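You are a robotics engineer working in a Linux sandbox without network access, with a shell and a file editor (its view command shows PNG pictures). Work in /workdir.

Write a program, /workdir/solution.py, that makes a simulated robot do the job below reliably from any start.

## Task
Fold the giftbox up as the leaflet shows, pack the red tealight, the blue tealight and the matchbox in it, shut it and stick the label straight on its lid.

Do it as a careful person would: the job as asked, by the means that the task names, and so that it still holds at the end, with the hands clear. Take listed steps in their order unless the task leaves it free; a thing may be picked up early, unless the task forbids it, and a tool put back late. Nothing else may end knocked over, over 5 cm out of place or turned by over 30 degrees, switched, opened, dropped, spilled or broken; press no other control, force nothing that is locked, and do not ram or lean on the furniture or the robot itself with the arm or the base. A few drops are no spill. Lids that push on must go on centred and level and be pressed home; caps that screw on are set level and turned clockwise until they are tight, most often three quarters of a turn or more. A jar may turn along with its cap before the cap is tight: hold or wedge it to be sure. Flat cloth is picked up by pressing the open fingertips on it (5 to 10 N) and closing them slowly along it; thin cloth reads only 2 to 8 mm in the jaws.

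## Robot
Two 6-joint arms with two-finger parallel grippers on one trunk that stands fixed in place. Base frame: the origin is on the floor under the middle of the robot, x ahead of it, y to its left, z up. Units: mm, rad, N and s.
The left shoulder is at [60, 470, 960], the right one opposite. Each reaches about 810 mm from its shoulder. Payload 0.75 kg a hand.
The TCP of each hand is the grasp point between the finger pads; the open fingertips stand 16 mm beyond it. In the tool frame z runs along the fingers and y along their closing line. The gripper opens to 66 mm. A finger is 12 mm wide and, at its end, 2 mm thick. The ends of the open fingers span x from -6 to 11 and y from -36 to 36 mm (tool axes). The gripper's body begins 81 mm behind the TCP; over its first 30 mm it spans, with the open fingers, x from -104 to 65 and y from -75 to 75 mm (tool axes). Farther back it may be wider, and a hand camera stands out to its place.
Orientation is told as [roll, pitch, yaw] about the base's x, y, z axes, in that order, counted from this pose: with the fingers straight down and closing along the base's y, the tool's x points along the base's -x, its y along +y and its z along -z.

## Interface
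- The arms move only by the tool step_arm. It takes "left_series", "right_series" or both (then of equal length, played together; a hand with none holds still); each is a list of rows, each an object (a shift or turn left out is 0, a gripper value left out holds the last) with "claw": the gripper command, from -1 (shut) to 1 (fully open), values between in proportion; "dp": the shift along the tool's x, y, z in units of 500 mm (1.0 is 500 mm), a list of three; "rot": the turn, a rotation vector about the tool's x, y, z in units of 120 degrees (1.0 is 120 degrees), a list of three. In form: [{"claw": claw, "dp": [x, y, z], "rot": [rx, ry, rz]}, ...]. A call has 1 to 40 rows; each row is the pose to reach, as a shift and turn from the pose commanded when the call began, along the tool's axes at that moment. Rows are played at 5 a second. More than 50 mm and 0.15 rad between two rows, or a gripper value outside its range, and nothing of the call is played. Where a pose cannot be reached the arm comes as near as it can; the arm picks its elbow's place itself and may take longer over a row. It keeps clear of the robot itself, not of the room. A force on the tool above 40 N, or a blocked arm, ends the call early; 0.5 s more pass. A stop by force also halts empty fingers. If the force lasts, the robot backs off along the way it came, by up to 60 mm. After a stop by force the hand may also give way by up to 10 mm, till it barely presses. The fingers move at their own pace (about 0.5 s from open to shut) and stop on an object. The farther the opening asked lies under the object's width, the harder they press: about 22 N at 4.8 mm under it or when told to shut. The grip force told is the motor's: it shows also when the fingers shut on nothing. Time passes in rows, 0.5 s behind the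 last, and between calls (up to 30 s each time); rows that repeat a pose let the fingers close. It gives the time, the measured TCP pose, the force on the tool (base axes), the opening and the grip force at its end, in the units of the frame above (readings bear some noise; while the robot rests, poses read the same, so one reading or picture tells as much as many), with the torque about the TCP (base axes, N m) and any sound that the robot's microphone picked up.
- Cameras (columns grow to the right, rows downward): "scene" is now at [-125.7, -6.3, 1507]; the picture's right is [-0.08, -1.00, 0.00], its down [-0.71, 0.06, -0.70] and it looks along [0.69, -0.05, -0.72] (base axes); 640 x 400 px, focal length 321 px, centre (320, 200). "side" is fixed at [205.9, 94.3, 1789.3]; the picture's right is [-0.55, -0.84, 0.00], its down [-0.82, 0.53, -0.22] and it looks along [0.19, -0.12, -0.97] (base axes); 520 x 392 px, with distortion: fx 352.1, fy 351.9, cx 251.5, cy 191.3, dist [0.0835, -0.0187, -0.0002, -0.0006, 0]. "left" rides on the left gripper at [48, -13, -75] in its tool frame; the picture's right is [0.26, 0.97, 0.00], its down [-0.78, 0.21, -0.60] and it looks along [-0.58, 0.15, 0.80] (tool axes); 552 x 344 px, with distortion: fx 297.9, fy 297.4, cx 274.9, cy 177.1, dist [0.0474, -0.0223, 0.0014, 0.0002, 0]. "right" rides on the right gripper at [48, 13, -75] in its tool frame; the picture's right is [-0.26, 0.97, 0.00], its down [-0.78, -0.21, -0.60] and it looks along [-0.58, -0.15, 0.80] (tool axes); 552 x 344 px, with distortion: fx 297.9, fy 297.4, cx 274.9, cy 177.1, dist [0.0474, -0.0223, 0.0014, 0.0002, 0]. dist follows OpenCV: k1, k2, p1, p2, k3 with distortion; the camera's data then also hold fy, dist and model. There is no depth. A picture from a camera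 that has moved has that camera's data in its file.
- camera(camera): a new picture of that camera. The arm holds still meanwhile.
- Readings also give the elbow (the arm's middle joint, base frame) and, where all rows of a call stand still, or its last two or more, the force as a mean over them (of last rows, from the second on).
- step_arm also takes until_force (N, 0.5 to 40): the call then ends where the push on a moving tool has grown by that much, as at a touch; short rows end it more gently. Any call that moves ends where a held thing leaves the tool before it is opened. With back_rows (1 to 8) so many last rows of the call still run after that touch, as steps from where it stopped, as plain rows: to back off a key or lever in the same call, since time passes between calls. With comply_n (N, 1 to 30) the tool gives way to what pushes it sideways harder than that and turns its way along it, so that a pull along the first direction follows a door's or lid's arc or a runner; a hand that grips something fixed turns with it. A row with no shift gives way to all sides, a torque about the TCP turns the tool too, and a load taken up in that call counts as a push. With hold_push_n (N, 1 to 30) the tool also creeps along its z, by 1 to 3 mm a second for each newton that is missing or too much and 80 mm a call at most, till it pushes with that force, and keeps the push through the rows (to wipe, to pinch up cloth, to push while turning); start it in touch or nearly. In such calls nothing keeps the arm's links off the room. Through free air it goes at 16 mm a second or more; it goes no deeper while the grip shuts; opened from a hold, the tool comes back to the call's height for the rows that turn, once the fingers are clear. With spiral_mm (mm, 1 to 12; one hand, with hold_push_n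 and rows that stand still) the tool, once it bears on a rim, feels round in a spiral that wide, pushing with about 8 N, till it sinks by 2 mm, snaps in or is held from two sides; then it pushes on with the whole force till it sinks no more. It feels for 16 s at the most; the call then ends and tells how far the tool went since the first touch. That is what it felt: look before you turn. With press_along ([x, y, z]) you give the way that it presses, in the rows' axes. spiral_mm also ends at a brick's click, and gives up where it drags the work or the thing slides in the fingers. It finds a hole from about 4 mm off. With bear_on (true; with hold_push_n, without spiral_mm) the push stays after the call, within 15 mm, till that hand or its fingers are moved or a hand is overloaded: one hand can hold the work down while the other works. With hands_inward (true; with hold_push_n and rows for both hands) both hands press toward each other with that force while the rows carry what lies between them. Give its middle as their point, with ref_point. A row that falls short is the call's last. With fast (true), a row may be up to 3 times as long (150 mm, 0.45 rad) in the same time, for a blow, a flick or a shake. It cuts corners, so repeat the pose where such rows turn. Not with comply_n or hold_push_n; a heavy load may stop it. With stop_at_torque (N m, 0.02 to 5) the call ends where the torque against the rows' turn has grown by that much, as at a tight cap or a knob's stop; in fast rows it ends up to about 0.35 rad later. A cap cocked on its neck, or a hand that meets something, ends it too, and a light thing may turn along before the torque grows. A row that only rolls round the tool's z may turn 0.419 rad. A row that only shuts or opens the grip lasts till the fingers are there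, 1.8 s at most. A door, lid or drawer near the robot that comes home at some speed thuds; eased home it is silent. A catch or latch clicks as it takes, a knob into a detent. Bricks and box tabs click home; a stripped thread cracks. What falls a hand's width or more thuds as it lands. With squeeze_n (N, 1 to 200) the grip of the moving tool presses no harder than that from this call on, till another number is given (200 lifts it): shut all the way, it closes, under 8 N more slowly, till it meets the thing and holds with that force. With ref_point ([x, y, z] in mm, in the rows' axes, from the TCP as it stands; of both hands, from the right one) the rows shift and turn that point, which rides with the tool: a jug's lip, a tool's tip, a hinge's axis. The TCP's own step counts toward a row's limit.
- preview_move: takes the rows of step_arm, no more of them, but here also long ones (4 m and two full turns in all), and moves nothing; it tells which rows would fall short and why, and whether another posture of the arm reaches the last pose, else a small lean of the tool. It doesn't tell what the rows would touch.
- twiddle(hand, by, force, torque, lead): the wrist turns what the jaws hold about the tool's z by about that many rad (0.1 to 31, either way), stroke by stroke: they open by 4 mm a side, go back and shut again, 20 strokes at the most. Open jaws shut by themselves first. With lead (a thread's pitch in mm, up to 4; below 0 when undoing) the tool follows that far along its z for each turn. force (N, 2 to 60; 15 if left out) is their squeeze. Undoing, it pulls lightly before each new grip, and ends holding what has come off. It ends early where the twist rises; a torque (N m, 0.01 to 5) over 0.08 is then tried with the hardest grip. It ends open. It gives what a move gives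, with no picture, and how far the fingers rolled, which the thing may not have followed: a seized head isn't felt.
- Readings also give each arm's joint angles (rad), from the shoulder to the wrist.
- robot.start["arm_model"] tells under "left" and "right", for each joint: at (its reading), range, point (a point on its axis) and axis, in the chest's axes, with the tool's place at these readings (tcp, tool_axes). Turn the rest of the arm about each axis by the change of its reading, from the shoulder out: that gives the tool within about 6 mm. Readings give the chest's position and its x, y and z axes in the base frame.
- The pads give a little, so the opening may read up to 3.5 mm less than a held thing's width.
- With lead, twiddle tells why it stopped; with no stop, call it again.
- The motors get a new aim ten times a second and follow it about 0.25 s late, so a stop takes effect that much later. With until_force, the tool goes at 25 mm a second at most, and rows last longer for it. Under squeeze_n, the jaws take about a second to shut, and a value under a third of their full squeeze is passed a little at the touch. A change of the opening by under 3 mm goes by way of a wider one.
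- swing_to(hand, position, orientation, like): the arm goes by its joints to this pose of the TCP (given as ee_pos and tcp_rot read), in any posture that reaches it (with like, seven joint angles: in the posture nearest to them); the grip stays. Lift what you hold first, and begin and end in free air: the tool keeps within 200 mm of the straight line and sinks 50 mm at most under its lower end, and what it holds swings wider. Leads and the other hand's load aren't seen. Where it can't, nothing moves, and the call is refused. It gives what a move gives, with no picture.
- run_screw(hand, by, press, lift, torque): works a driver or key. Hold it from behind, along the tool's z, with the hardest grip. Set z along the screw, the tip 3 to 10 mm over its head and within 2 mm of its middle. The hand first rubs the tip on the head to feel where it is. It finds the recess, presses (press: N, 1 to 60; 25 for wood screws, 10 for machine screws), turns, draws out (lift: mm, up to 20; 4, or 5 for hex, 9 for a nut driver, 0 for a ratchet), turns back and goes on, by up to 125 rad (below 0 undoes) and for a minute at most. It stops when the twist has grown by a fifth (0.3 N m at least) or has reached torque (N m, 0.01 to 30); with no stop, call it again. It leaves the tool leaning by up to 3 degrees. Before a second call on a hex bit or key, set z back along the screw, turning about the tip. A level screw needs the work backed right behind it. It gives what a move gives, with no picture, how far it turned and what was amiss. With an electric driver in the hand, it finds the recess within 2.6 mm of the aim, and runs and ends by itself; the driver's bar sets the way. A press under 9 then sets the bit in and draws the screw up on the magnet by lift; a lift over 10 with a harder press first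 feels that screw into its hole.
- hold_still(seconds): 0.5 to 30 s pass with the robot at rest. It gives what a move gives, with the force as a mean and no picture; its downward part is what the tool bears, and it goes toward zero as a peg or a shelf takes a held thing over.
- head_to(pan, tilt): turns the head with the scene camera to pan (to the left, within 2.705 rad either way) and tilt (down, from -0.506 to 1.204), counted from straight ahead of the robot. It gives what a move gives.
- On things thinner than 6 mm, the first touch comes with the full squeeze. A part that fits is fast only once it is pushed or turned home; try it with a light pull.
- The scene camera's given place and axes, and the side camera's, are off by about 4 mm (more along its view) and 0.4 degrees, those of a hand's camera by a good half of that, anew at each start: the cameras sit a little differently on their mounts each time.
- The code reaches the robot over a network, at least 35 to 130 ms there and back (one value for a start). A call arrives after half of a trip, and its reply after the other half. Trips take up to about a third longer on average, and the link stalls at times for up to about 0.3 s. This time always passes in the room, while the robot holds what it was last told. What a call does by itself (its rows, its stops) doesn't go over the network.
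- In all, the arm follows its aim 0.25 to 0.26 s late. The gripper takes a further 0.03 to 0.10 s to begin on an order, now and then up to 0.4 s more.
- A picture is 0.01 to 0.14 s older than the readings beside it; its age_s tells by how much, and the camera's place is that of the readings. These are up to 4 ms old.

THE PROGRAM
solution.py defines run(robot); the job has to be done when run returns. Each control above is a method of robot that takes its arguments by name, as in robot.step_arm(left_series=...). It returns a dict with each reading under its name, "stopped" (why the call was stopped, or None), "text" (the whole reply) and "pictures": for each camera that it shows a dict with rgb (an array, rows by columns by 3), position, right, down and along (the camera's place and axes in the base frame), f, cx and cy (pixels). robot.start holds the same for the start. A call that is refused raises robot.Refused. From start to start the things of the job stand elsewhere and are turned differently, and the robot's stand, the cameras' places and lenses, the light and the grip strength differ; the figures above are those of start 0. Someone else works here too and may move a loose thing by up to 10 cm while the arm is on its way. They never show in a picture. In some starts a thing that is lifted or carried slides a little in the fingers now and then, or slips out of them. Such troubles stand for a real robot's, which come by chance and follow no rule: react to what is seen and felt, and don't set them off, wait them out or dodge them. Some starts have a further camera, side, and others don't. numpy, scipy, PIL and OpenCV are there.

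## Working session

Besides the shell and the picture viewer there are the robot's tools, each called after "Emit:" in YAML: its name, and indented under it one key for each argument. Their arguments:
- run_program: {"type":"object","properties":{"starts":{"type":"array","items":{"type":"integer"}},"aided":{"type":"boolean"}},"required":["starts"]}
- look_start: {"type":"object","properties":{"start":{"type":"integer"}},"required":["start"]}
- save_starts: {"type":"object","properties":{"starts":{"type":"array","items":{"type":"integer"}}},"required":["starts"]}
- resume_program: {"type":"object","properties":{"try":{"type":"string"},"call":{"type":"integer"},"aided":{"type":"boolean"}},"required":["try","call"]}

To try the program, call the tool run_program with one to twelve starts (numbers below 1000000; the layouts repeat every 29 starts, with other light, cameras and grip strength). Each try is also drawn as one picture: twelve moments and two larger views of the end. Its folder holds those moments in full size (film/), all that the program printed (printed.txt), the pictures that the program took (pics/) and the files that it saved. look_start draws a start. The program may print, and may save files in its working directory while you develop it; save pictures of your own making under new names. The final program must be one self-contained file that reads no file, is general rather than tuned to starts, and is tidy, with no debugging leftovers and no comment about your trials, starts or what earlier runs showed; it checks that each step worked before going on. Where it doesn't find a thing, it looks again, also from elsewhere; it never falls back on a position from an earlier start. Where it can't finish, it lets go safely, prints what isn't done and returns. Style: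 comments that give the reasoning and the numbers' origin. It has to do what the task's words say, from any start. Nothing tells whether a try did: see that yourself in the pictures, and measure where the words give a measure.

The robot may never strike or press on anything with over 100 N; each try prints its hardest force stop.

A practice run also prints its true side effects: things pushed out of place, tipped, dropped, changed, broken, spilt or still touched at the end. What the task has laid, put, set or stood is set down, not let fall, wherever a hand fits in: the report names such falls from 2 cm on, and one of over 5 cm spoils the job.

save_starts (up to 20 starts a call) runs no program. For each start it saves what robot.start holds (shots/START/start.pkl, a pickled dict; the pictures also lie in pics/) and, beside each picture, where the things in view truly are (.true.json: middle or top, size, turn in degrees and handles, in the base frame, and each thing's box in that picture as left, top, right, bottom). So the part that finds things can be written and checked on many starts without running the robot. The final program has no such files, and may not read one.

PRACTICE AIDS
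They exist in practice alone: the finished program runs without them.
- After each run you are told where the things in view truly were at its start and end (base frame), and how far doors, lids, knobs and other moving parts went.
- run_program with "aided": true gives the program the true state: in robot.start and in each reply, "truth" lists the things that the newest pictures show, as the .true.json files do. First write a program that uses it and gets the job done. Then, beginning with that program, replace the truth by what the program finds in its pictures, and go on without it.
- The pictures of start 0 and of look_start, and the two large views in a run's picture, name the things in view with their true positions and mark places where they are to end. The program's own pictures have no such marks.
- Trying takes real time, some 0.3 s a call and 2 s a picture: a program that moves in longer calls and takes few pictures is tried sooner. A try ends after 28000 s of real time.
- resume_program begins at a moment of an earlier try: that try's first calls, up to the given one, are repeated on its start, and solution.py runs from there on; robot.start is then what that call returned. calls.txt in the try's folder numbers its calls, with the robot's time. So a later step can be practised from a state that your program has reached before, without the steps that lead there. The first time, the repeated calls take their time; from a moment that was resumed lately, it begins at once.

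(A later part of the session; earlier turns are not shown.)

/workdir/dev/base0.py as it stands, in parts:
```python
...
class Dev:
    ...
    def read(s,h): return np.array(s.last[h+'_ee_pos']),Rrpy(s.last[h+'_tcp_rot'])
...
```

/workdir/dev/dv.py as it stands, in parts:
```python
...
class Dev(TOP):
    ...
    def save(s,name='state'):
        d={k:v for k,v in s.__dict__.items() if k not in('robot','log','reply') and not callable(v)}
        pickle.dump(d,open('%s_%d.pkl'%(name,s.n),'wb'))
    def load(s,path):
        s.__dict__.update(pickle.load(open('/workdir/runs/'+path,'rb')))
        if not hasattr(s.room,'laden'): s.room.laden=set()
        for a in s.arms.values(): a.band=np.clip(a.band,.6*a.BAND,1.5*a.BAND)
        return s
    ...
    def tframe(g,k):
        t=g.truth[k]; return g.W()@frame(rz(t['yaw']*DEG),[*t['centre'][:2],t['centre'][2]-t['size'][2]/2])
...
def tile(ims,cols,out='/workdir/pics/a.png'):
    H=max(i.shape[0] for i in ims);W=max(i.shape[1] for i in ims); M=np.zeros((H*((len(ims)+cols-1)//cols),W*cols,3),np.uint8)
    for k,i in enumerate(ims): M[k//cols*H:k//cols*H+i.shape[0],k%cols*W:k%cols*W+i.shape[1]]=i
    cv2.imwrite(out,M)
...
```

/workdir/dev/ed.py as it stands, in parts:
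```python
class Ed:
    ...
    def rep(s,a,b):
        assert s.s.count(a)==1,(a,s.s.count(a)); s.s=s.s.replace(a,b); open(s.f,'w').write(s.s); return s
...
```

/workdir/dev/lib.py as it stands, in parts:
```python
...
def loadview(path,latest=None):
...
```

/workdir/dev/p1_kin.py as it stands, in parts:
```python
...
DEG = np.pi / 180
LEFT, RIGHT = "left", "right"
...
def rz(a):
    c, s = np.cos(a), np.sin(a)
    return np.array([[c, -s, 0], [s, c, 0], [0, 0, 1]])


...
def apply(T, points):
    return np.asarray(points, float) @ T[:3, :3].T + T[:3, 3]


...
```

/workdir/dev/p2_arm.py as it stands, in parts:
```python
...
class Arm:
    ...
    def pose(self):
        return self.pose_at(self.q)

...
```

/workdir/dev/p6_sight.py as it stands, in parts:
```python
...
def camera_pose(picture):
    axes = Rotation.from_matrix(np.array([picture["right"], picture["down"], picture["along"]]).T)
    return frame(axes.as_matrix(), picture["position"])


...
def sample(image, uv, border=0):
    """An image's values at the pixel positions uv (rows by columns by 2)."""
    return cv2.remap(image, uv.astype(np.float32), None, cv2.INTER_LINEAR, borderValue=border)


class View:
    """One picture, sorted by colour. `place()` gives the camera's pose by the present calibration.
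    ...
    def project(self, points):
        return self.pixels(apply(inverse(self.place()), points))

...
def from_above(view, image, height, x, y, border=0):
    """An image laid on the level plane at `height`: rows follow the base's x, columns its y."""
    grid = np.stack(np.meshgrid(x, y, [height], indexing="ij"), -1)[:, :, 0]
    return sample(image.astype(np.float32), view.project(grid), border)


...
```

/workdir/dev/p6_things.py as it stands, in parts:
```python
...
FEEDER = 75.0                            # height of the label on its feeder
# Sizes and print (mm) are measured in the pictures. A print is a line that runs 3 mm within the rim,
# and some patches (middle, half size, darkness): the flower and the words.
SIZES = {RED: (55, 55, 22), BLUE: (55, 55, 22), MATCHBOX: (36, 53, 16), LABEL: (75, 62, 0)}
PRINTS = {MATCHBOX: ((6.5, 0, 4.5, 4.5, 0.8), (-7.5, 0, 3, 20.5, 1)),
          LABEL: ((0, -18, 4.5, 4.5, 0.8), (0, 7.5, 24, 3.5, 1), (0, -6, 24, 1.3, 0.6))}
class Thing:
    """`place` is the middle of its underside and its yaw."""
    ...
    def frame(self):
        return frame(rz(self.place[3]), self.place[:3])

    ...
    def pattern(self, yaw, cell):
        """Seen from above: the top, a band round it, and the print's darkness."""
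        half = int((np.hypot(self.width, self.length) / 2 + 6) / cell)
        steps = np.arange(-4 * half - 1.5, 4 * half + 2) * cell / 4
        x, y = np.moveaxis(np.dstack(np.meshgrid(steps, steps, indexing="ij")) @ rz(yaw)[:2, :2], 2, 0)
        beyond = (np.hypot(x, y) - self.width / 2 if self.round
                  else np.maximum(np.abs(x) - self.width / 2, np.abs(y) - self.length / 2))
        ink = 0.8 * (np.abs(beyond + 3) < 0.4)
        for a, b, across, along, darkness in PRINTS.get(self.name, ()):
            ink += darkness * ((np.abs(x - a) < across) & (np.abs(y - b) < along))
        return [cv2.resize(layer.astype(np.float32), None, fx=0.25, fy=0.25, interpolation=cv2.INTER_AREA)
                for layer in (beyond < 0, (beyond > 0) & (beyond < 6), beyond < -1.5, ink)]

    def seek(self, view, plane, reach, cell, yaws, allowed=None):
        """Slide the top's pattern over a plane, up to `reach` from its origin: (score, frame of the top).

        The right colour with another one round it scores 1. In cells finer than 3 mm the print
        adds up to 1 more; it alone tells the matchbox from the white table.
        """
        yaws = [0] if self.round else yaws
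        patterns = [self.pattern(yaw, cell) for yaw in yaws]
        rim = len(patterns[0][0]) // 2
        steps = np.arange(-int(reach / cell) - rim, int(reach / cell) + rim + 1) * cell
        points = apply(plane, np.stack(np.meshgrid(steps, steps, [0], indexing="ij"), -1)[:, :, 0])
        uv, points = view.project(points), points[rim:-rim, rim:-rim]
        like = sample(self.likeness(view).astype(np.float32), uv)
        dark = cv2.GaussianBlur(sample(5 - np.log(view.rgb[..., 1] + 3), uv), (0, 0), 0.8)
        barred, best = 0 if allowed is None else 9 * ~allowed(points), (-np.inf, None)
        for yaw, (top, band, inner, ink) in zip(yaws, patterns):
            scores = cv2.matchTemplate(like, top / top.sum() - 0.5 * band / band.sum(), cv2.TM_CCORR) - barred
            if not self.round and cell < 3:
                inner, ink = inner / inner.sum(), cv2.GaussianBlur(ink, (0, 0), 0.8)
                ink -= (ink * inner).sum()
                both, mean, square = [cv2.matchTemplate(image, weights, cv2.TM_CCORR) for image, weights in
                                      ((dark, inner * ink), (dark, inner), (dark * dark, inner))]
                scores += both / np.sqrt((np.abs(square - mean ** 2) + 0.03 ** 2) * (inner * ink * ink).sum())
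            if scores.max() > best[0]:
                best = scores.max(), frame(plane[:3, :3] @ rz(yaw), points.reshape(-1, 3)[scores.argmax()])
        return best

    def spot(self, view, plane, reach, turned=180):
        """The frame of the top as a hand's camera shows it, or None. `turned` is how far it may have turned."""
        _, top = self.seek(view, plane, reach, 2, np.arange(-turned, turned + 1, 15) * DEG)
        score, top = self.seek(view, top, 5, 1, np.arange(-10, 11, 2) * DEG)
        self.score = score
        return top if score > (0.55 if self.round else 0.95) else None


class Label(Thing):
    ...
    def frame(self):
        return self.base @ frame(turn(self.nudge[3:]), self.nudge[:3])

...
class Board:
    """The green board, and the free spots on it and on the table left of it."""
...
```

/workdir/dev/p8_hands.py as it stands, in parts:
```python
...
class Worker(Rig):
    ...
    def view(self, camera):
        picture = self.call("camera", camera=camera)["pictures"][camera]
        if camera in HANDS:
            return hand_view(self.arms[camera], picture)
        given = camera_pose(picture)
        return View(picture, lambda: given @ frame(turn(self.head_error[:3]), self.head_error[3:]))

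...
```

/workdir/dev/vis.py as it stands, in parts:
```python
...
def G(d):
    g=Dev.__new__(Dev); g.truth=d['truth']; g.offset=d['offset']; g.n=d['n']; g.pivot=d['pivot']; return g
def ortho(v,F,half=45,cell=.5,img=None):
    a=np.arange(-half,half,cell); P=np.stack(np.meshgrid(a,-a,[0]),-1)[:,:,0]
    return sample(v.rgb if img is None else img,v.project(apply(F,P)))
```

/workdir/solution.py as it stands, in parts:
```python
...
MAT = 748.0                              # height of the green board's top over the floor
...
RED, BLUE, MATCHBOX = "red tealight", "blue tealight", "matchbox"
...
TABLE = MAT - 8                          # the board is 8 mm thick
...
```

```bash
cd /workdir/dev; sed -n 261,480p p9_fold.py
```

```text
        self.pinch(hand, grip)
        self.note("pinched")
        return grip

    def break_wall(self, side, wall):
        """No finger gets under a long wall. So it is held down while the rest is tilted up round it, by a flap."""
        def tilt(start, end, lift=0):
            self.do(LEFT, [(rolled(angle, PANELS[wall][1][1], grip, lift), 0) for angle in arc(start, end)], 80)

        skew, y, spot, lean, most, seconds, sprung = TILTS[wall]
        self.hold_blank()
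        grip = self.take_flap(side, skew, y, 0)
        self.pin(RIGHT, spot, lean)
        tilt(0, most, 2)
        self.wait(seconds)
        self.note("tilted")
        # Pushed back beyond its rest, the crease would lose what it has gained.
        tilt(most, sprung)
        del self.pinning[RIGHT]
        self.withdraw(RIGHT, [8, 0, 15], [90, 0, 90] if wall == "back" else [8, -15, 50])
        tilt(sprung, 0)
        self.box[wall] = abs(sprung) - 2
        self.release_blank()

    def raise_front(self, side):
        self.hold_blank()
        stroke, start = FRONT_STROKE, np.clip(self.box["front"] - 4, 18, 55)
        self.approach(stroke.hand, shifted(stroke.key(self.box, start)[0], [0, -6, 0]), stroke.opening, [0, 0, 25])
        self.sweep(stroke, start - 1, start, 30)
        self.sweep(stroke, start, 154, 70, push=2.3)
        self.wait(25)
        self.note("front held")
        self.sweep(stroke, 154, 74)
        self.withdraw(stroke.hand, [0, 0, 40])
        self.box["front"] = 88

    def raise_back(self, side):
        """The lid is the lever. It will swing over the floor, so the blank is held by its right flap."""
        self.pin(LEFT, (-90, 5), (20, 0, 0), 15)
        self.pin(RIGHT, (190, 0), (20, 0, 60), 28)
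        stroke, start = BACK_STROKE, np.clip(self.box["back"] - 8, 18, 60)
        self.approach(stroke.hand, stroke.key(self.box, start)[0], 0, [-70, 0, 0])
        self.note("under")
        self.sweep(stroke, start, 157)
        self.wait(25)
        self.note("back held")
        self.sweep(stroke, 157, 78)
        self.withdraw(stroke.hand, [-10, 15, 30])
        self.box["back"] = 91

    def lean_out(self, side, wall):
        """A creased wall stays where it is put within some 14 degrees.

        Leant outward, it lifts its ears clear of the side flaps as they turn, and leaves room for the hands.
        """
        stroke = (Stroke(side, "back", "tuck", (70, 205), {0: (30, -3, 30)}, face=1) if wall == "back" else
                  Stroke(side, "front", "front", (85, -84), {0: (12, 0, 170)}, face=1))
        self.approach(stroke.hand, stroke.key(self.box, 100, off=3)[0], 0, [0, 0, 35])
        self.sweep(stroke, 100, 71, 80)
        self.sweep(stroke, 71, 90, 80)
        self.withdraw(stroke.hand, [0, -10 if wall == "back" else 3, 35])
        self.box[wall] = 79

    def hold_floor(self, side):
        """The hand that is not working on this side holds the floor down from the other end.

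        Fingertips set apart keep the box from turning.
        """
        if side_hand(side) in self.pinning:
            self.look(side)
        self.pin(side_hand(-side), (-side * 70, 8), (0, -20, 180), opening=28)

    def fold_ear(self, side, name):
        self.hold_floor(side)
        wall = PANELS[name, side][0]
        if self.box[wall] > (81 if side < 0 else 85):
            self.lean_out(side, wall)
        stroke = Stroke(side, (name, side), (name, side), (147, 69 if name == "back ear" else -69), EAR_LEANS[name])
        # Raising the walls may have bent the ear outward.
        start = 45 if self.box[name, side] > 65 else -25 if name == "back ear" else -42
        self.approach(stroke.hand, stroke.key(self.box, start, off=6)[0], 0, [side * 25, 0, 15])
        self.sweep(stroke, start, 145, 80)
        self.wait(10)
        self.note("ear held")
        self.sweep(stroke, 145, 65)
        self.withdraw(stroke.hand, [side * 15, 0, 50])
        self.box[name, side] = 88

    def right_walls(self, side):
        """Folding the ears pushes the long walls outward; a short push sets them upright again."""
        for stroke, way in ((Stroke(side, "front", "front", (85, -84), {0: (0, -15, 30)}), [0, -5, 40]),
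                            (Stroke(side, "back", ("wing", side), (136, 150), {0: (45, -5, 30)}), [side * 40, 0, 10])):
            self.approach(stroke.hand, stroke.key(self.box, 70)[0], 0, way)
            self.sweep(stroke, 70, 96, 60)
            self.sweep(stroke, 96, 76, 60)
            self.withdraw(stroke.hand, way)
            self.box[stroke.crease] = 89

    def raise_outer(self, side):
        """With the inner wall pinched, break the outer wall's crease."""
        def grip(outer, bend, opening=0, out=0):
            return flap_grip(side, outer, bend, 10, -20, 180, out), opening

        hand = side_hand(side)
        self.hold_floor(side)
        self.take_flap(side, 10, -20, 180)
        self.do(hand, [grip(20, 70), grip(40, 55), grip(58, 44), grip(72, 34)])
        self.wait(6)
        self.note("raised")
        self.do(hand, [grip(58, 40), grip(45, 43)] + [grip(45, 43, 24)] * 3 + [grip(45, 43, 24, 40)])
        self.set_folds(flap_angles(side, 42, 40))

    def lock_side(self, side):
        """Roll the inner wall over the ears and squeeze it against the outer wall until its tab locks.

        The inner finger does the pushing, first with its back, then with its end, last with its
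        pad, while the outer finger keeps the outer wall upright.
        """
        self.hold_floor(side)
        self.right_walls(side)
        self.look(side)
        hand, self.heard = side_hand(side), ""
        outer, bend = np.clip([self.box["outer", side], self.box["top", side] + self.box["inner", side]], 30, [60, 110])

        def key(outer, bend, reach, lean, width=None, off=0):
            x, _, z = apply(flap_pose(side, outer, bend, 0.9), [side * (168 + reach), 0, -off])
            width = width or (117.5 - side * x) / np.cos(lean * DEG)
            return jaws_at(side, (side * x, -10, z), lean, 13 - 0.25 * lean, 180 - lean, width, -1), width

        self.approach(hand, key(outer, bend, 34, 20, 56, 14)[0], 56, [side * 12, 0, 12])
        self.do(hand, [key(outer + (80 - outer) * min(1, 1.15 * u), bend + (100 - bend) * u ** 1.5, 34, 20, 56)
                       for u in (0.3, 0.6, 0.8, 1)])
        self.note("pushed")
        self.do(hand, [key(90, 90, 28, 20)], 30)
        self.note("straddled")
        # Near the end the inner finger rises against the outer one, so that the tab can ride over the floor.
        self.do(hand, [key(90, bend, reach, lean) for bend, reach, lean in (
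            (105, 28, 17), (120, 28, 12), (135, 29, 6), (150, 30, 3), (158, 29, 5), (166, 27, 9), (173, 26, 8),
            (180, 26, 4))], 25)
        self.note("down")

        def squeeze(lean, rows=1, force=0, aside=0):
            return [(shifted(key(90, 180, 26, lean)[0], [side * aside, 0, 0]), 3.5, [0, 0, -force])] * rows

        self.do(hand, squeeze(4, 8) + squeeze(0, 4))
        self.note("squeezed")
        if self.arms[hand].opening > 8:  # both walls with the ear between them measure 6 mm
            self.do(hand, squeeze(16, 5) + squeeze(0, 3), 40)
            self.note("rocked")
        for aside, lean in ((0, 0), (-1.5, -4), (1.5, -4)):
            if "click" not in self.heard:
                self.do(hand, squeeze(0, 1, 10, aside) + squeeze(0, 1, 20, aside) + squeeze(lean, 4, 30, aside)
                        + squeeze(0, 1, 10) + squeeze(0))
                self.note("seated")
        T = self.here(hand)
        self.do(hand, [(T, 20)] * 4)
        self.withdraw(hand, [0, -8, 45], [0, -30, 85])
        self.set_folds(flap_angles(side, 90, 180))
        for arm in self.arms.values():
            arm.adrift = True            # the robot slackens both arms when the jaws snap home

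    def press_home(self, side):
        """A tab that stands in its slot without having clicked is pushed home from above."""
        hand = side_hand(side)
        self.hold_floor(side)
        T = tip_at((side * 111, -8, RIM + 2), mirrored((0, -15, 90), side))
        self.approach(hand, shifted(T, [0, 0, 6]), 0, [0, 0, 15])
        self.do(hand, [(T, 0)] + [(T, 0, [0, 0, -force]) for force in (10, 10, 20, 20, 25, 25, 10, 0)], 30)
        self.note("pressed home")
        self.withdraw(hand, [0, -8, 45], [0, -30, 85])

    def hold_rim(self, side):
        """The hand that is not working on this side holds the tray by the top of the other side wall."""
        if side_hand(side) in self.pinning:
            self.look(side, HIGH)
        self.pin(side_hand(-side), (-side * 114, -15), (40, 0, 30), 28, RIM)

    def fold_tuck(self, side):
        """The lid cannot bear a push on the tuck's unbroken crease. So the tuck is first pinched and turned."""
        hand = side_hand(side)
        self.hold_rim(side)

        def grip(angle, opening=0):
            P = panel_poses({**self.box.angles, "lid": self.box["lid"] - angle / 14, "tuck": angle})["tuck"]
            R = rz(-side * 10 * DEG) @ np.array([[side, 0, 0], [0, 0, -1], [0, side, 0]])
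            return P @ frame(R, [side * 80, 209, CARD / 2] - R @ TIP), opening

        start = self.box["tuck"]
        self.approach(hand, *grip(start, 30), [0, 0, 35])
        self.pinch(hand, grip(start)[0])
        self.note("pinched")
        self.do(hand, [grip(angle) for angle in arc(start, 72)], 70)
        self.note("turned")
        lean = mirrored(lean_of(grip(72)[0][:3, :3]), side)
        stroke = Stroke(side, "tuck", "tuck", (80, 209), {0: lean}, 50, -1)
        self.do(hand, [stroke.key(self.box, 66)], 20)
        self.note("opened")
        self.sweep(stroke, 66, 135, 40)
        self.wait(12)
        self.note("tuck held")
        self.sweep(stroke, 135, 62, 60)
        self.withdraw(hand, [0, -40, 15])
        self.box["tuck"] = 76

    def fold_wing(self, side):
        self.hold_rim(side)
        stroke = Stroke(side, ("wing", side), ("wing", side), (138, 143), WING_LEANS)
        start = 45 if self.box["wing", side] > 65 else -10
        self.approach(stroke.hand, stroke.key(self.box, start, off=8)[0], 0, [side * 30, 0, 15])
        self.sweep(stroke, start, 167, 80)
        self.wait(12)
        self.note("wing held")
        self.sweep(stroke, 167, 76)
        self.withdraw(stroke.hand, [side * 25, -15, 10])
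        self.box["wing", side] = 95
```

```bash
cd /workdir/dev; cat p3_rig.py; cat vis.py; head -30 p1_kin.py
```

```text
def rows_between(A, B, speed, most=0.12):
    """Rows needed from A to B. A row lasts 0.2 s; a turn counts like the way of the wrist, 200 mm away."""
    way = np.linalg.norm(apply(B, TIP) - apply(A, TIP))
    angle = np.linalg.norm(turn_of(A[:3, :3].T @ B[:3, :3]))
    return max(1, int(np.ceil(max(max(way, 200 * angle) / (0.2 * speed), angle / most) - 1e-6)))


def blend(A, B, share):
    """The pose that far from A to B, with the fingertips on a straight line."""
    R = A[:3, :3] @ turn(share * turn_of(A[:3, :3].T @ B[:3, :3]))
    return frame(R, (1 - share) * apply(A, TIP) + share * apply(B, TIP) - R @ TIP)


class Mishap(Exception):
    """A move did not go as planned. The step can be tried again once the hands have drawn back."""


class Rig:
    """The robot, moved by true tool poses."""

    def __init__(self, robot):
        self.robot = robot
        self.arms = {hand: Arm(hand) for hand in HANDS}
        self.heard = ""
        self.take(robot.start)
        for arm in self.arms.values():
            arm.command, arm.goal = arm.read, arm.pose
            arm.mount = camera_mount(arm.hand, robot.start)

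    def take(self, reply):
        self.reply = reply
        self.heard += reply["text"]
        for arm in self.arms.values():
            arm.take(reply)

    def call(self, name, **arguments):
        try:
            reply = getattr(self.robot, name)(**arguments)
        except self.robot.Refused as refusal:
            self.give_up(str(refusal))
        if "left_ee_pos" in reply:
            self.take(reply)
        return reply

    def swing(self, hand, T, push=np.zeros(3)):
        """Go by the joints to T. Afterwards the commanded pose is known exactly."""
        arm = self.arms[hand]
        q = arm.reading_for(T)
        arm.drag = np.clip((q - arm.q) / arm.REVERSAL, -1, 1)
        command = arm.command_for(q, push)
        reply = self.call("swing_to", hand=hand, position=command[:3, 3].tolist(), like=np.insert(q, 2, 0).tolist(),
                          orientation=Rotation.from_matrix(command[:3, :3] @ DOWN).as_euler("xyz").tolist())
        if reply["stopped"]:
            self.give_up(reply["stopped"])
        arm.command, arm.goal, arm.push, arm.adrift = command, T, push, False

    def give_up(self, why):
        """After a stop, each arm's command lies somewhere in the friction band round the place reached."""
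        for arm in self.arms.values():
            arm.drag, arm.push = np.zeros(6), np.zeros(3)
            arm.command, arm.goal, arm.adrift = arm.command_for(arm.q), arm.pose, True
        raise Mishap(why)

    def play(self, paths, free=False, boost=0, carrying=False):
        """Play paths of (pose, claw, push) for one hand or both."""
        arms, length = [self.arms[hand] for hand in paths], max(len(path) for path in paths.values())
        paths = [path + [path[-1]] * (length - len(path)) for path in paths.values()]
        before, rows, heading = [arm.q for arm in arms], [[(arm.command, arm.claw) for arm in arms]], [0]
        for n, commands in enumerate(zip(*[arm.commands(path, boost) for arm, path in zip(arms, paths)])):
            last = rows[-1]
            parts = max(rows_between(A, B, 230, 0.14) for (A, _), B in zip(last, commands))
            rows += [[(blend(A, B, (k + 1) / parts), path[n][1]) for (A, _), B, path in zip(last, commands, paths)]
                     for k in range(parts)]
            heading += [n] * parts
        for chunk in np.array_split(np.arange(1, len(rows)), (len(rows) + 38) // 40):
            reply = self.call("step_arm", **{arm.hand + "_series": [arm.row(*rows[k][n]) for k in chunk]
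                                             for n, arm in enumerate(arms)})
            stopped = reply["stopped"] or ("out of reach" if "out of reach" in reply["text"] else "")
            number = re.search(r"row (\d+)", stopped)
            reached = chunk[min(int(number.group(1)), len(chunk)) - 1 if number else -1]
            for arm, path, (command, claw) in zip(arms, paths, rows[reached]):
                arm.command, arm.claw = command, claw
                arm.goal, _, arm.push = path[heading[reached]]
            if "left the tool" in stopped and not carrying:
                # Card that gives way between the jaws counts as dropped, and both arms slacken.
                for arm in self.arms.values():
                    self.swing(arm.hand, arm.goal, arm.push)
                if reached + 1 < len(rows):
                    self.play({arm.hand: path[heading[reached + 1]:] for arm, path in zip(arms, paths)})
                return
            if stopped:
                self.give_up(stopped)
        if free:
            for arm, q in zip(arms, before):
                arm.learn(arm.q - q)

    def move(self, keys, speed=150, free=False, **options):
        """keys: for each hand that moves, its keys. Both hands pass their n-th keys together.

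        A key is a pose, (pose, claw) or (pose, claw, push); a claw of None stays as it is.
        """
        paths = {hand: [] for hand in keys}
        state = {hand: (self.arms[hand].goal, self.arms[hand].claw, self.arms[hand].push) for hand in keys}
        for n in range(max(len(k) for k in keys.values())):
            legs = {}
            for hand, its in keys.items():
                key = its[min(n, len(its) - 1)]
                B, claw, push = ((key if isinstance(key, tuple) else (key,)) + (None, None))[:3]
                legs[hand] = (B, state[hand][1] if claw is None else claw, np.zeros(3) if push is None else push)
            count = max(rows_between(state[hand][0], legs[hand][0], speed) for hand in keys)
            for hand, (B, to, harder) in legs.items():
                A, claw, push = state[hand]
                paths[hand] += [(blend(A, B, t), claw + (to - claw) * t, push + (harder - push) * t)
                                for t in np.arange(1, count + 1) / count]
            state = legs
        return self.play(paths, free, **options)

    def miss(self, hand):
        arm = self.arms[hand]
        return apply(arm.goal, TIP) - apply(arm.pose, TIP)

    def settle(self, hand, within=1.2, tries=3):
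        """In free air: nudge until the fingertips are within so many mm of their goal."""
        arm, boost = self.arms[hand], np.zeros(6)
        if arm.adrift:
            self.swing(hand, arm.goal)
        for _ in range(tries):
            if np.linalg.norm(self.miss(hand)) <= within:
                return
            gap = arm.reading_for(arm.goal) - arm.q
            # A joint that stuck although it was driven that way needs a little more.
            boost = np.where(gap * arm.drag > 0, boost + 0.7 * np.clip(gap, -0.5 * DEG, 0.5 * DEG), 0)
            arm.drag = np.zeros(6)
            self.play({hand: [(arm.goal, arm.claw, np.zeros(3))] * 2}, boost=boost)
exec(open('/workdir/dev/lib.py').read())
import copy
def dumps(run):
    return sorted(glob.glob('/workdir/runs/'+run+'/view_*.pkl'),key=lambda f:int(f.split('_')[-1][:-4]))
def looks(pattern,lo=0,hi=9999):
    """groups of dumps of one look: prior box, true box, views"""
    for run in sorted(glob.glob('/workdir/runs/'+pattern)):
        groups={}
        for f in dumps(run.split('/')[-1]):
            n=int(f.split('_')[-1][:-4])
            if not lo-12<=n<=hi: continue
            d=pickle.load(open(f,'rb'))
            if d['looking'] and ('observe' in d['where'] or 'glance' in d['where']): groups.setdefault(d['looking']['first'],[]).append(f)
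        for first,G in groups.items():
            D=[loadview(f) for f in G]; d=D[-1]
            if d['n']<lo or not any(x['cam']=='scene' for x in D): continue
            g=Dev.__new__(Dev); g.truth=d['truth']; g.offset=d['offset']; g.n=d['n']; g.pivot=d['pivot']
            true=copy.deepcopy(d['box']); true.place[:]=g.tplace(); F=g.tfolds(d['n']-first)
            for n,a in F.items(): true[n]=a
            D.sort(key=lambda x:x['cam']!='scene')
            yield types.SimpleNamespace(tag='%s/%d'%(run.split('/')[-1].replace('_start','s'),d['n']),prior=d['box'],true=true,fresh=list(F),views=[x['view'] for x in D],cams=[x['cam'] for x in D],tilt=d['truth']['giftbox']['tilt'],where=d.get('where'),dump=d,**d['looking'])
def sn(n): return n[:2] if isinstance(n,str) else 'LR'[n[1]>0]+''.join(w[0] for w in n[0].split())+(n[0][1] if ' ' not in n[0] else '')
def diff(b,L,tol=4):
    d=b.place-L.true.place; d=np.r_[rz(-L.true.place[2])[:2,:2]@d[:2],wrapped(d[2])/DEG]
    return '%s '%d+' '.join('%s %.0f/%.0f'%(sn(n),b[n],L.true[n]) for n in L.fresh if abs(b[n]-L.true[n])>tol)
def G(d):
    g=Dev.__new__(Dev); g.truth=d['truth']; g.offset=d['offset']; g.n=d['n']; g.pivot=d['pivot']; return g
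def ortho(v,F,half=45,cell=.5,img=None):
    a=np.arange(-half,half,cell); P=np.stack(np.meshgrid(a,-a,[0]),-1)[:,:,0]
    return sample(v.rgb if img is None else img,v.project(apply(F,P)))
import contextlib
import re

import cv2
import numpy as np
from scipy import ndimage
from scipy.spatial import ConvexHull
from scipy.spatial.transform import Rotation

DEG = np.pi / 180
LEFT, RIGHT = "left", "right"
HANDS = (LEFT, RIGHT)


# ---------------------------------------------------------------- rigid motions

def turn(v):
    """Rotation matrix of a rotation vector."""
    return cv2.Rodrigues(np.asarray(v, float))[0]


def turn_of(R):
    """Rotation vector of a rotation matrix."""
    return Rotation.from_matrix(R).as_rotvec()


def rx(a):
    c, s = np.cos(a), np.sin(a)
    return np.array([[1, 0, 0], [0, c, -s], [0, s, c]])
```

```bash
cd /workdir/dev; cat lib.py | head -40; cat > t8.py <<'E'
exec(open('vis.py').read())
idx=pickle.load(open('idx.pkl','rb'))
import collections
print(collections.Counter((k,c) for f,k,c,w in idx))
ims=[];acc=[]
for f,k,c,w in idx:
    if k=='look_at' and c=='left':
        d=loadview(f); t=d['truth'].get(MATCHBOX)
        if t and t['n']==d['n']:
            g=G(d); F=g.tframe(MATCHBOX)@frame(rz(np.pi/2),[0,0,16]); v=d['view']
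            uv=v.project(F[None,:3,3])[0]
            if 40<uv[0]<510 and 40<uv[1]<300:
                top=Thing(MATCHBOX,np.zeros(4)).spot(v,F,6,180)
                if top is not None:
                    im=ortho(v,top,40,.5); ims.append(im.clip(0,255).astype(np.uint8)[:,:,::-1]); acc.append(np.log(im[...,1]+3))
print(len(ims))
m=np.median([a-np.median(a[40:120,55:105]) for a in acc],0); np.save('mtemplate.npy',m)
M=(np.exp(m)*220).clip(0,255).astype(np.uint8)
tile(ims[:23]+[np.dstack([M]*3)],8)
print((m[80:81:1,40:124:2]*100).round())
E
python3 t8.py
```

```text
import glob,os
for _f in sorted(glob.glob("/workdir/dev/p[0-9a-z]_*.py"))+["/workdir/dev/dv.py"]: exec(compile(open(_f).read(),_f,'exec'))
def draw(scenes,out='/workdir/pics/a.png',views=((0,0),(90,0),(0,90)),S=1.0,size=(380,300),centre=(0,30,90)):
    """scenes: list of (angles,[(hand,T,opening)],extra convex list). views: (azimuth,elevation)"""
    cols=[]
    for sc in scenes:
        angles,hands=sc[:2]; extra=sc[2] if len(sc)>2 else []
        row=[]
        for az,el in views:
            V=rx((el-90)*DEG)@rz(-az*DEG)   # x right, y up, z toward viewer
            im=np.full((size[1],size[0],3),255,np.uint8); polys=[]
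            for n,T in panel_poses(angles).items():
                P=apply(T,np.c_[np.array(PANELS[n][3],float),np.ones(len(PANELS[n][3]))]); polys.append((P,(200,170,255),False))
            for h,T,o in hands:
                f=FINGER.corners+[0,o/2,0]
                for c in [f,f*[1,-1,1]]+[b.corners for b in BODY[h]]: polys.append((apply(T,c),(150,150,150) if h==LEFT else (200,140,90),True))
            for c in extra: polys.append((c,(120,200,120),True))
            for P,col,hull in sorted(polys,key=lambda p:(p[0].mean(0)@V[2])):
                q=((P-centre)@V.T)[:,:2]*[S,-S]+np.array(size)/2; q=np.round(q*8).astype(np.int32)
                if hull: q=cv2.convexHull(q)
                ov=im.copy(); cv2.fillPoly(ov,[q],col,shift=3); im=cv2.addWeighted(ov,.55,im,.45,0); cv2.polylines(im,[q],True,(40,40,40),1,cv2.LINE_AA,3)
            cv2.rectangle(im,(0,0),(size[0]-1,size[1]-1),(0,0,0)); row.append(im)
        cols.append(np.hstack(row))
    cv2.imwrite(out,np.vstack(cols))
def loadview(path,latest=None):
    d=pickle.load(open(path,'rb')); 
    if d['cam'] in HANDS:
        arm=d['arms'][d['cam']]
        if latest is not None: arm.error=latest['arms'][d['cam']].error
        d['view']=hand_view(arm,d['pic'])
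    else:
        G=camera_pose(d['pic']); e=d['head']; d['view']=View(d['pic'],lambda:G@frame(turn(e[:3]),e[3:]))
    return d
def offline(start=4,state=None):
    class Fake: pass
    f=Fake(); f.start=pickle.load(open('/workdir/shots/%d/start.pkl'%start,'rb')); g=Dev(f)
    if state: g.load(state)
    return g
Counter({('look_at', 'left'): 184, ('find_box', 'scene'): 169, ('look_at_load', 'left'): 56, ('label_views', 'right'): 12, ('look_at_held', 'left'): 6, ('look_at_held', 'right'): 6, ('look_at_held', 'scene'): 6})
69
[[-102. -107.  -87.  -11.   -1.  -20.   -3.    3.    3.   -3.  -34.  -30.  -23.  -27.  -38.  -13.    2.    3.    2.   -0.   -8.  -20.  -25.  -25.  -24.  -23.  -22.  -25.  -26.  -26.  -21.   -9.
    -1.    1.    0.  -10.  -18.   -1.  -14. -101. -126. -120.]]
```

View /workdir/pics/a.png

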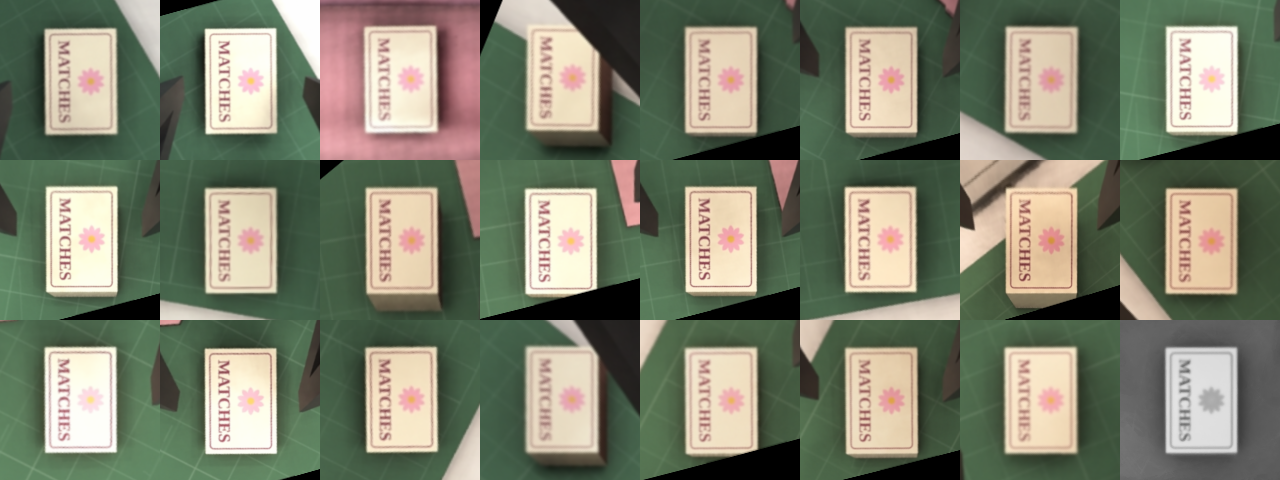

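```bash
cd /workdir/dev; cat > edt.py <<'E'
exec(open('ed.py').read())
e=Ed('p6_things.py')
e.rep('''        dark = cv2.GaussianBlur(sample(5 - np.log(view.rgb[..., 1] + 3), uv), (0, 0), 0.8)
''','''        red = cv2.GaussianBlur(sample(np.clip((view.magenta + view.warmth) / 2, -0.05, 0.4), uv), (0, 0), 0.8)
''')
e.rep("((dark, inner * ink), (dark, inner), (dark * dark, inner))]","((red, inner * ink), (red, inner), (red * red, inner))]")
e.rep("+ 0.03 ** 2)","+ 0.015 ** 2)")
e.rep("and some patches (middle, half size, darkness): the flower and the words.","and some patches (middle, half size, redness): the flower and the words.")
e.rep("and the print's darkness.","and the print's redness.")
e.rep("for a, b, across, along, darkness in PRINTS.get(self.name, ()):\n            ink += darkness *","for a, b, across, along, redness in PRINTS.get(self.name, ()):\n            ink += redness *")
e.rep("((6.5, 0, 4.5, 4.5, 0.8), (-7.5, 0, 3, 20.5, 1))","((5.5, 0, 5.3, 5.3, 1.3), (-8.5, 0, 3, 20.5, 1))")
e.rep("np.arange(-turned, turned + 1, 15) * DEG)","np.arange(-turned, turned + 1, 10) * DEG)")
e.rep("np.arange(-10, 11, 2) * DEG)","np.arange(-8, 9, 2) * DEG)")
E
cat ed.py; python3 edt.py; cat > t9.py <<'E'
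exec(open('vis.py').read())
idx=pickle.load(open('idx.pkl','rb'))
T=[];Fa=[];ims=[]
for f,k,c,w in idx:
    if k=='look_at' and c=='left':
        d=loadview(f); t=d['truth'].get(MATCHBOX); g=G(d); F=g.tframe(MATCHBOX)@frame(rz(np.pi/2),[0,0,16]); v=d['view']
        th=Thing(MATCHBOX,np.zeros(4)); tip=d['arms'][LEFT].pose[:3,3]
        P=frame(p=[*tip[:2],MAT+16]); t0=time.time(); top=th.spot(v,P,110); dt=time.time()-t0
        _,top=th.seek(v,P,110,2,np.arange(-180,181,10)*DEG); s,top=th.seek(v,top,5,1,np.arange(-8,9,2)*DEG)
        e=np.linalg.norm(top[:2,3]-F[:2,3]); uv=v.project(apply(F,np.c_[th.outline,0*th.outline[:,0]])); vis=((uv>0)&(uv<[552,344])).all(1).mean()
        near=np.abs(F[:2,3]-tip[:2]).max()<110
        if e<8: T.append((round(s,2),round(e,1),round(vis,1)))
        else:
            Fa.append((round(s,2),round(vis*near,1)))
            if s>.9 or vis*near>.8: ims.append(cv2.resize(v.rgb.astype(np.uint8)[::-1,::-1,::-1],None,fx=.6,fy=.6)); print(f[-28:],s,vis*near)
print(sorted(T)[:20],len(T),np.median(np.array(T),0)); print(sorted(Fa)[::-1][:20],len(Fa),dt)
if ims: tile(ims[:12],4)
E
python3 t9.py 2>&1 | sed 's/np.float[0-9]*//g'
```

```text
class Ed:
    def __init__(s,f): s.f='/workdir/dev/'+f; s.s=open(s.f).read()
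    def rep(s,a,b):
        assert s.s.count(a)==1,(a,s.s.count(a)); s.s=s.s.replace(a,b); open(s.f,'w').write(s.s); return s
    def between(s,a,b,new):
        i=s.s.index(a); j=s.s.index(b,i+1) if b else len(s.s); s.s=s.s[:i]+new+s.s[j:]; open(s.f,'w').write(s.s); return s
runs/097_start0/view_054.pkl 0.9070459 0.0
runs/097_start0/view_073.pkl 1.1273508 0.0
runs/097_start0/view_075.pkl 0.94613385 0.0
runs/097_start0/view_077.pkl 1.0158961 0.0
runs/097_start0/view_091.pkl 1.0311128 0.0
uns/097_start18/view_065.pkl 0.800272 1.0
uns/097_start18/view_067.pkl 0.5485444 1.0
uns/097_start28/view_053.pkl 0.90854967 0.0
uns/097_start28/view_055.pkl 0.94008046 0.0
runs/097_start8/view_051.pkl 0.9155444 0.0
runs/098_start0/view_054.pkl 0.90803325 0.0
runs/098_start0/view_071.pkl 1.1248838 0.0
runs/098_start0/view_073.pkl 0.9208616 0.0
runs/098_start0/view_075.pkl 1.0150198 0.0
runs/098_start0/view_089.pkl 1.0347643 0.0
runs/098_start1/view_432.pkl 1.1194513 0.0
runs/098_start1/view_455.pkl 0.9830752 0.0
uns/098_start12/view_436.pkl 0.98121214 0.0
uns/098_start14/view_504.pkl 0.9437953 0.0
uns/098_start14/view_524.pkl 0.9179567 0.0
uns/098_start16/view_472.pkl 0.9211586 0.0
uns/098_start16/view_474.pkl 0.9312994 0.0
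uns/098_start25/view_538.pkl 0.92086303 0.0
uns/098_start25/view_546.pkl 0.926167 0.0
uns/098_start28/view_053.pkl 0.911754 0.0
uns/098_start28/view_055.pkl 0.9295249 0.0
[((1.13), (2.2), (1.0)), ((1.17), (0.5), (0.6)), ((1.2), (0.4), (0.7)), ((1.2), (2.0), (1.0)), ((1.21), (2.0), (1.0)), ((1.23), (1.4), (1.0)), ((1.25), (1.6), (1.0)), ((1.26), (1.8), (1.0)), ((1.52), (1.7), (1.0)), ((1.54), (0.4), (1.0)), ((1.55), (1.4), (1.0)), ((1.56), (0.3), (1.0)), ((1.56), (0.6), (1.0)), ((1.57), (1.1), (1.0)), ((1.58), (0.5), (1.0)), ((1.59), (1.1), (1.0)), ((1.59), (3.2), (1.0)), ((1.6), (1.6), (1.0)), ((1.6), (2.0), (1.0)), ((1.61), (0.3), (1.0))] 79 [1.7 1.2 1. ]
[((1.13), (0.0)), ((1.12), (0.0)), ((1.12), (0.0)), ((1.03), (0.0)), ((1.03), (0.0)), ((1.02), (0.0)), ((1.02), (0.0)), ((0.98), (0.0)), ((0.98), (0.0)), ((0.95), (0.0)), ((0.94), (0.0)), ((0.94), (0.0)), ((0.93), (0.0)), ((0.93), (0.0)), ((0.93), (0.0)), ((0.92), (0.0)), ((0.92), (0.0)), ((0.92), (0.0)), ((0.92), (0.0)), ((0.92), (0.0))] 105 0.06696867942810059
```

```bash
cd /workdir/dev; cat > t9.py <<'E'
exec(open('vis.py').read())
idx=pickle.load(open('idx.pkl','rb'))
ims=[]
for f,k,c,w in idx:
    if k=='look_at' and c=='left':
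        d=loadview(f); t=d['truth'].get(MATCHBOX); g=G(d); F=g.tframe(MATCHBOX)@frame(rz(np.pi/2),[0,0,16]); v=d['view']
        th=Thing(MATCHBOX,np.zeros(4)); tip=d['arms'][LEFT].pose[:3,3]
        P=frame(p=[*tip[:2],MAT+16])
        _,top=th.seek(v,P,110,2,np.arange(-180,181,10)*DEG); s,top=th.seek(v,top,5,1,np.arange(-8,9,2)*DEG)
        e=np.linalg.norm(top[:2,3]-F[:2,3])
        if (e<8 and s<1.4) or (e>8 and s>1.0) or '097_start18/view_06' in f:
            im=ortho(v,F if '097_start18/view_06' in f else top,50,.5).clip(0,255).astype(np.uint8)[:,:,::-1].copy(); cv2.putText(im,'%s %.2f e%.0f'%(f[-19:-4].replace('view_',''),s,e),(2,12),0,.4,(0,0,255)); ims.append(im)
tile(ims[:24],6)
E
python3 t9.py
```

```text
(no output)
```

View /workdir/pics/a.png

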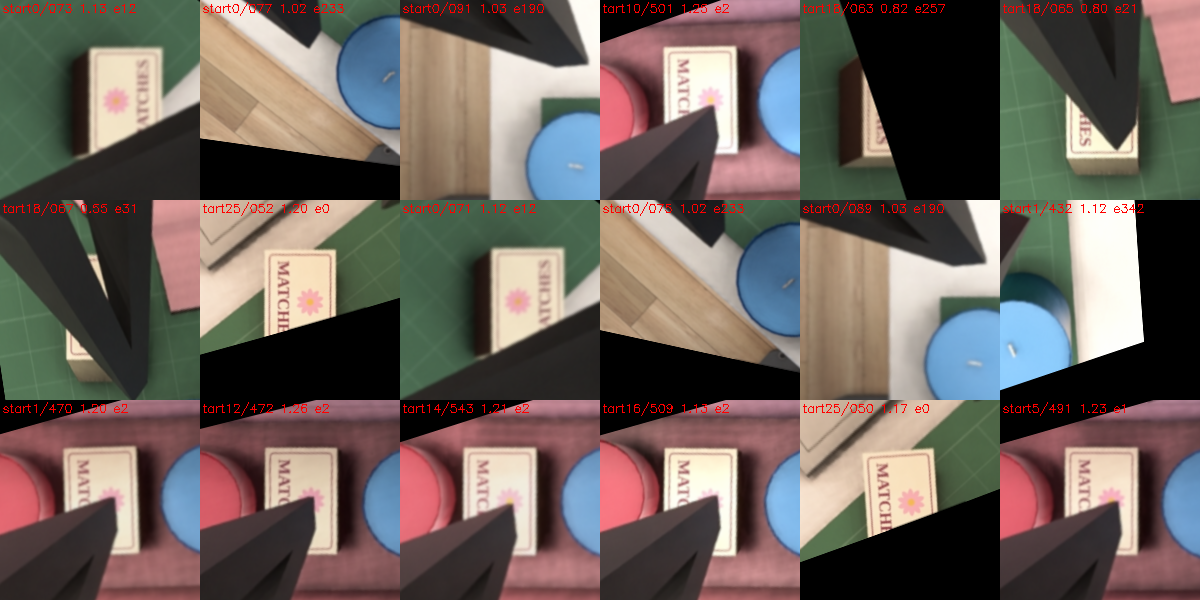

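```bash
cd /workdir/dev; cat > t8.py <<'E'
exec(open('vis.py').read())
ims=[]
for s in (18,14,0,24,8,1):
    st=pickle.load(open('/workdir/shots/%d/start.pkl'%s,'rb')); p=st['pictures']['scene']; Gc=camera_pose(p); v=View(p,lambda:Gc)
    b=Board(v); x=np.arange(1000,200,-2.5); y=np.arange(600,-600,-2.5)
    im=from_above(v,v.rgb,TABLE,x,y).clip(0,255).astype(np.uint8)[:,:,::-1].copy()
    for X in range(300,1000,100): cv2.line(im,(0,int((1000-X)/2.5)),(12,int((1000-X)/2.5)),(0,0,255)); cv2.putText(im,str(X),(14,int((1000-X)/2.5)+4),0,.35,(0,0,255))
    for Y in range(-400,600,200): cv2.putText(im,'|%d'%Y,(int((600-Y)/2.5),315),0,.35,(0,0,255))
    cv2.putText(im,'%d %s %s'%(s,b.low,b.high),(60,12),0,.4,(0,0,255)); ims.append(im)
tile(ims,3)
E
python3 t8.py
```

```text
(no output)
```

View /workdir/pics/a.png

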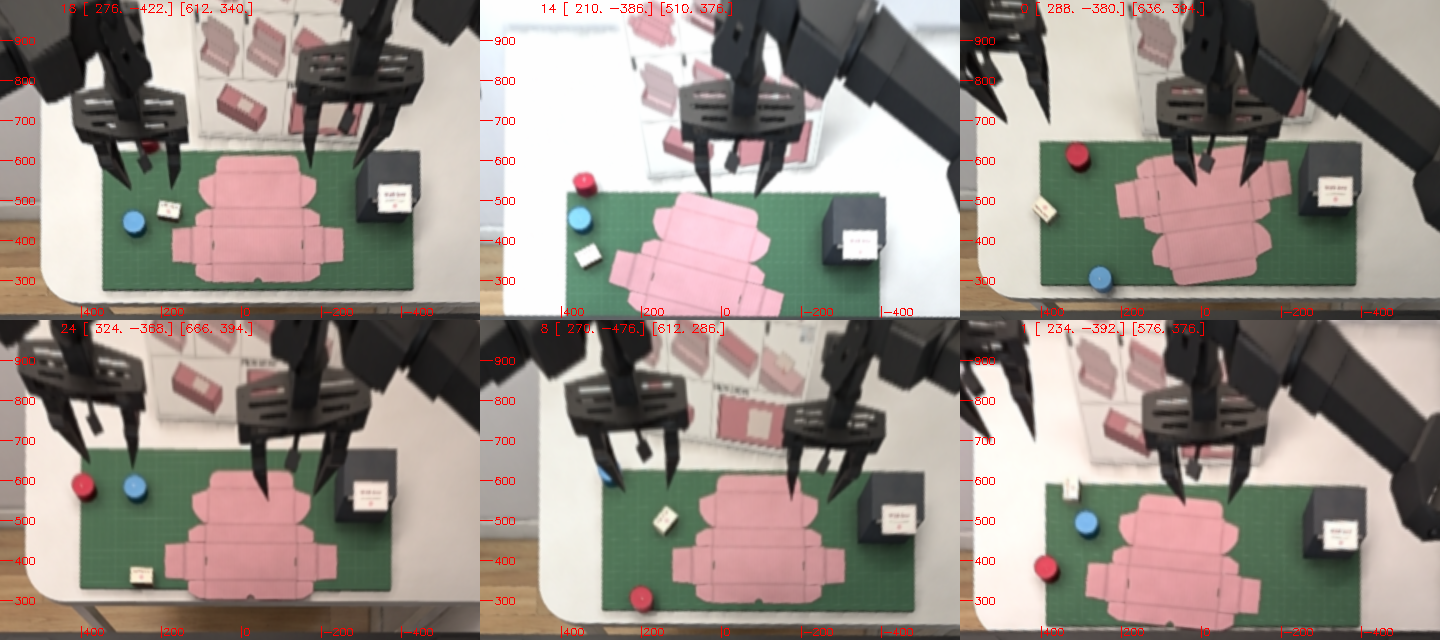

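```bash
cd /workdir/dev; mkdir -p old2; cp p*.py dv.py old2/; grep -h "rolled\| up t\|pinched t1[0-9][0-9][0-9]\|before t" ../runs/098_start{5,14,16,12,1}/log.txt | grep -v "tuck" | cut -c1-110 | tail -24; grep -h -c "left the" ../runs/09[78]_start*/log.txt | tr '\n' ' '; grep -h "MISHAP pack\|MISHAP set_\|SLID" ../runs/09[78]_start*/log.txt | cut -c1-170; grep -n "^CARD\|^RIM\|^MIDDLE\|^TIP" p*.py
```

```text
626 pinched t1309 r e[0.7 0.4 1. ] F[ 1 -4  4] o0.2 | 
627 rolled t1313 r e[0.2 0.5 0.6] F[ 0  4 -4] o0.2 | 
628 up t1316 r e[ 1.3  0.4 -0.1] F[ 0  3 -4] o0.0 | 
583 pinched t1178 l e[ 0.3 -1.   0.5] F[1 1 0] o1.2 | lid 0
644 before t1326 r e[ 0.3  0.6 -1.2] F[-1 -2 -3] o19.9 | 
646 pinched t1330 r e[0.3 1.2 2.2] F[ 1 -2  1] o0.7 | 
647 rolled t1335 r e[ 1.3 -0.3  0.4] F[ 1  2 -4] o0.5 | 
648 up t1337 r e[ 0.3 -1.9 -0.6] F[ 0  2 -4] o0.5 | 
554 pinched t1120 l e[ 0.8 -1.1 -0.1] F[2 2 0] o1.1 | 
633 before t1312 r e[-0.3  0.1 -1. ] F[ 0 -2  2] o19.8 | 
635 pinched t1315 r e[-0.4 -0.1  1.9] F[2 1 0] o0.2 | 
636 rolled t1320 r e[-0.7 -0.4 -0.2] F[ 1  1 -4] o0.1 | 
637 up t1322 r e[-1.3  0.  -0.6] F[ 1  2 -3] o0.2 | 
507 pinched t1056 l e[ 0.4 -1.8 -0.7] F[ 1 -2  0] o0.8 | 
524 pinched t1100 l e[-0.2  0.2  0.3] F[-3 -2  0] o0.2 | 
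582 before t1244 r e[-0.3  0.  -0.6] F[ 0 -3  2] o19.6 | 
584 pinched t1247 r e[-0.2  1.3  1.6] F[0 3 0] o0.0 | 
585 rolled t1251 r e[-0.5  0.8 -4.1] F[ -3   9 -13] o0.0 | 
586 up t1254 r e[0.8 0.4 0.1] F[ 0  3 -3] o0.0 | 
508 pinched t1085 l e[0.  0.4 0.4] F[5 5 1] o1.1 | 
568 before t1235 r e[ 0.2 -0.4 -0.4] F[ 0  0 -1] o19.9 | 
570 pinched t1238 r e[-0.1  0.   1.9] F[ 1 -2 -1] o0.3 | 
571 rolled t1243 r e[-0.1 -0.6  0. ] F[ 1  3 -3] o0.3 | 
572 up t1245 r e[ 0.5 -0.6  0.4] F[ 0  3 -4] o0.3 | 
0 0 0 0 0 0 2 0 0 0 0 0 0 2 2 0 2 0 0 0 0 3 0 2 59 MISHAP set_aside stopped in row 4 (left hand): the held thing left the tool; the commanded pose is now the measured one t96 l e[0. 0. 0.] F[ 0 -1  0] o46.8 | 
449 MISHAP pack the blue tealight has moved t978 l e[1.  1.3 1.4] F[1 1 3] o65.8 | 
480 SLID red tealight [-1.8  0.9  4.5] tilt 1 t998 l e[-0.9 -1.  -2.1] F[0 0 1] o53.0 | 
54 MISHAP set_aside the red tealight has moved t91 l e[-1.7 -0.2  1. ] F[0 0 3] o66.2 | 
56 MISHAP set_aside out of reach t92 l e[ 0.2  0.9 -1.3] F[ 0  0 -2] o66.2 | 
58 MISHAP set_aside out of reach t94 l e[ 1.9 -2.   0.8] F[ -6 -10   0] o66.2 | 
60 MISHAP set_aside out of reach t95 l e[-2.3  1.4  1.1] F[ -4 -10  -1] o66.2 | 
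62 MISHAP set_aside out of reach t96 l e[-2.5 -0.1 -2.4] F[0 1 1] o66.2 | 
64 MISHAP set_aside out of reach t97 l e[-1.6  0.1  0.5] F[ -6 -10   0] o66.2 | 
540 MISHAP pack the red tealight has moved t1092 l e[-1.6  0.1  3.5] F[0 1 2] o65.9 | 
572 MISHAP pack out of reach t1125 l e[-0.4  0.1 -0.4] F[ 0  0 -4] o53.6 | 
592 MISHAP pack out of reach t1147 l e[-0.5 -0.3 -2.3] F[-1  0 -3] o53.7 | 
611 MISHAP pack out of reach t1169 l e[-0.5 -0.6 -2. ] F[ 0 -1 -3] o53.6 | 
632 MISHAP pack out of reach t1192 l e[-0.5 -0.8 -1.2] F[ 0  0 -2] o53.4 | 
653 MISHAP pack out of reach t1215 l e[-1.4  1.1 -0.4] F[-1  0 -3] o53.5 | 
674 MISHAP pack out of reach t1239 l e[-0.2 -0.5 -1.8] F[ 1  0 -3] o53.5 | 
440 SLID matchbox [-21.4   0.1  56.1] tilt 0 t934 l e[-1.3 -0.1 -1. ] F[1 0 1] o34.9 | 
441 MISHAP pack stopped in row 3 (left hand): the held thing left the tool; the commanded pose is now the measured one t935 l e[0. 0. 0.] F[1 1 2] o27.6 | 
p2_arm.py:5:TIP = np.array([3.8, 0.0, 16.0])         # middle of the shut fingertips' end, in tool axes
p4_shapes.py:8:CARD = 2.0
p4_shapes.py:9:MIDDLE = (0, 66, 0)                      # of the flat blank
p4_shapes.py:10:RIM = 49.0                               # height of the finished tray
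p6_sight.py:118:RIM_PANEL, RIM_POINT, RIM_OUTWARD = rim_samples()
```

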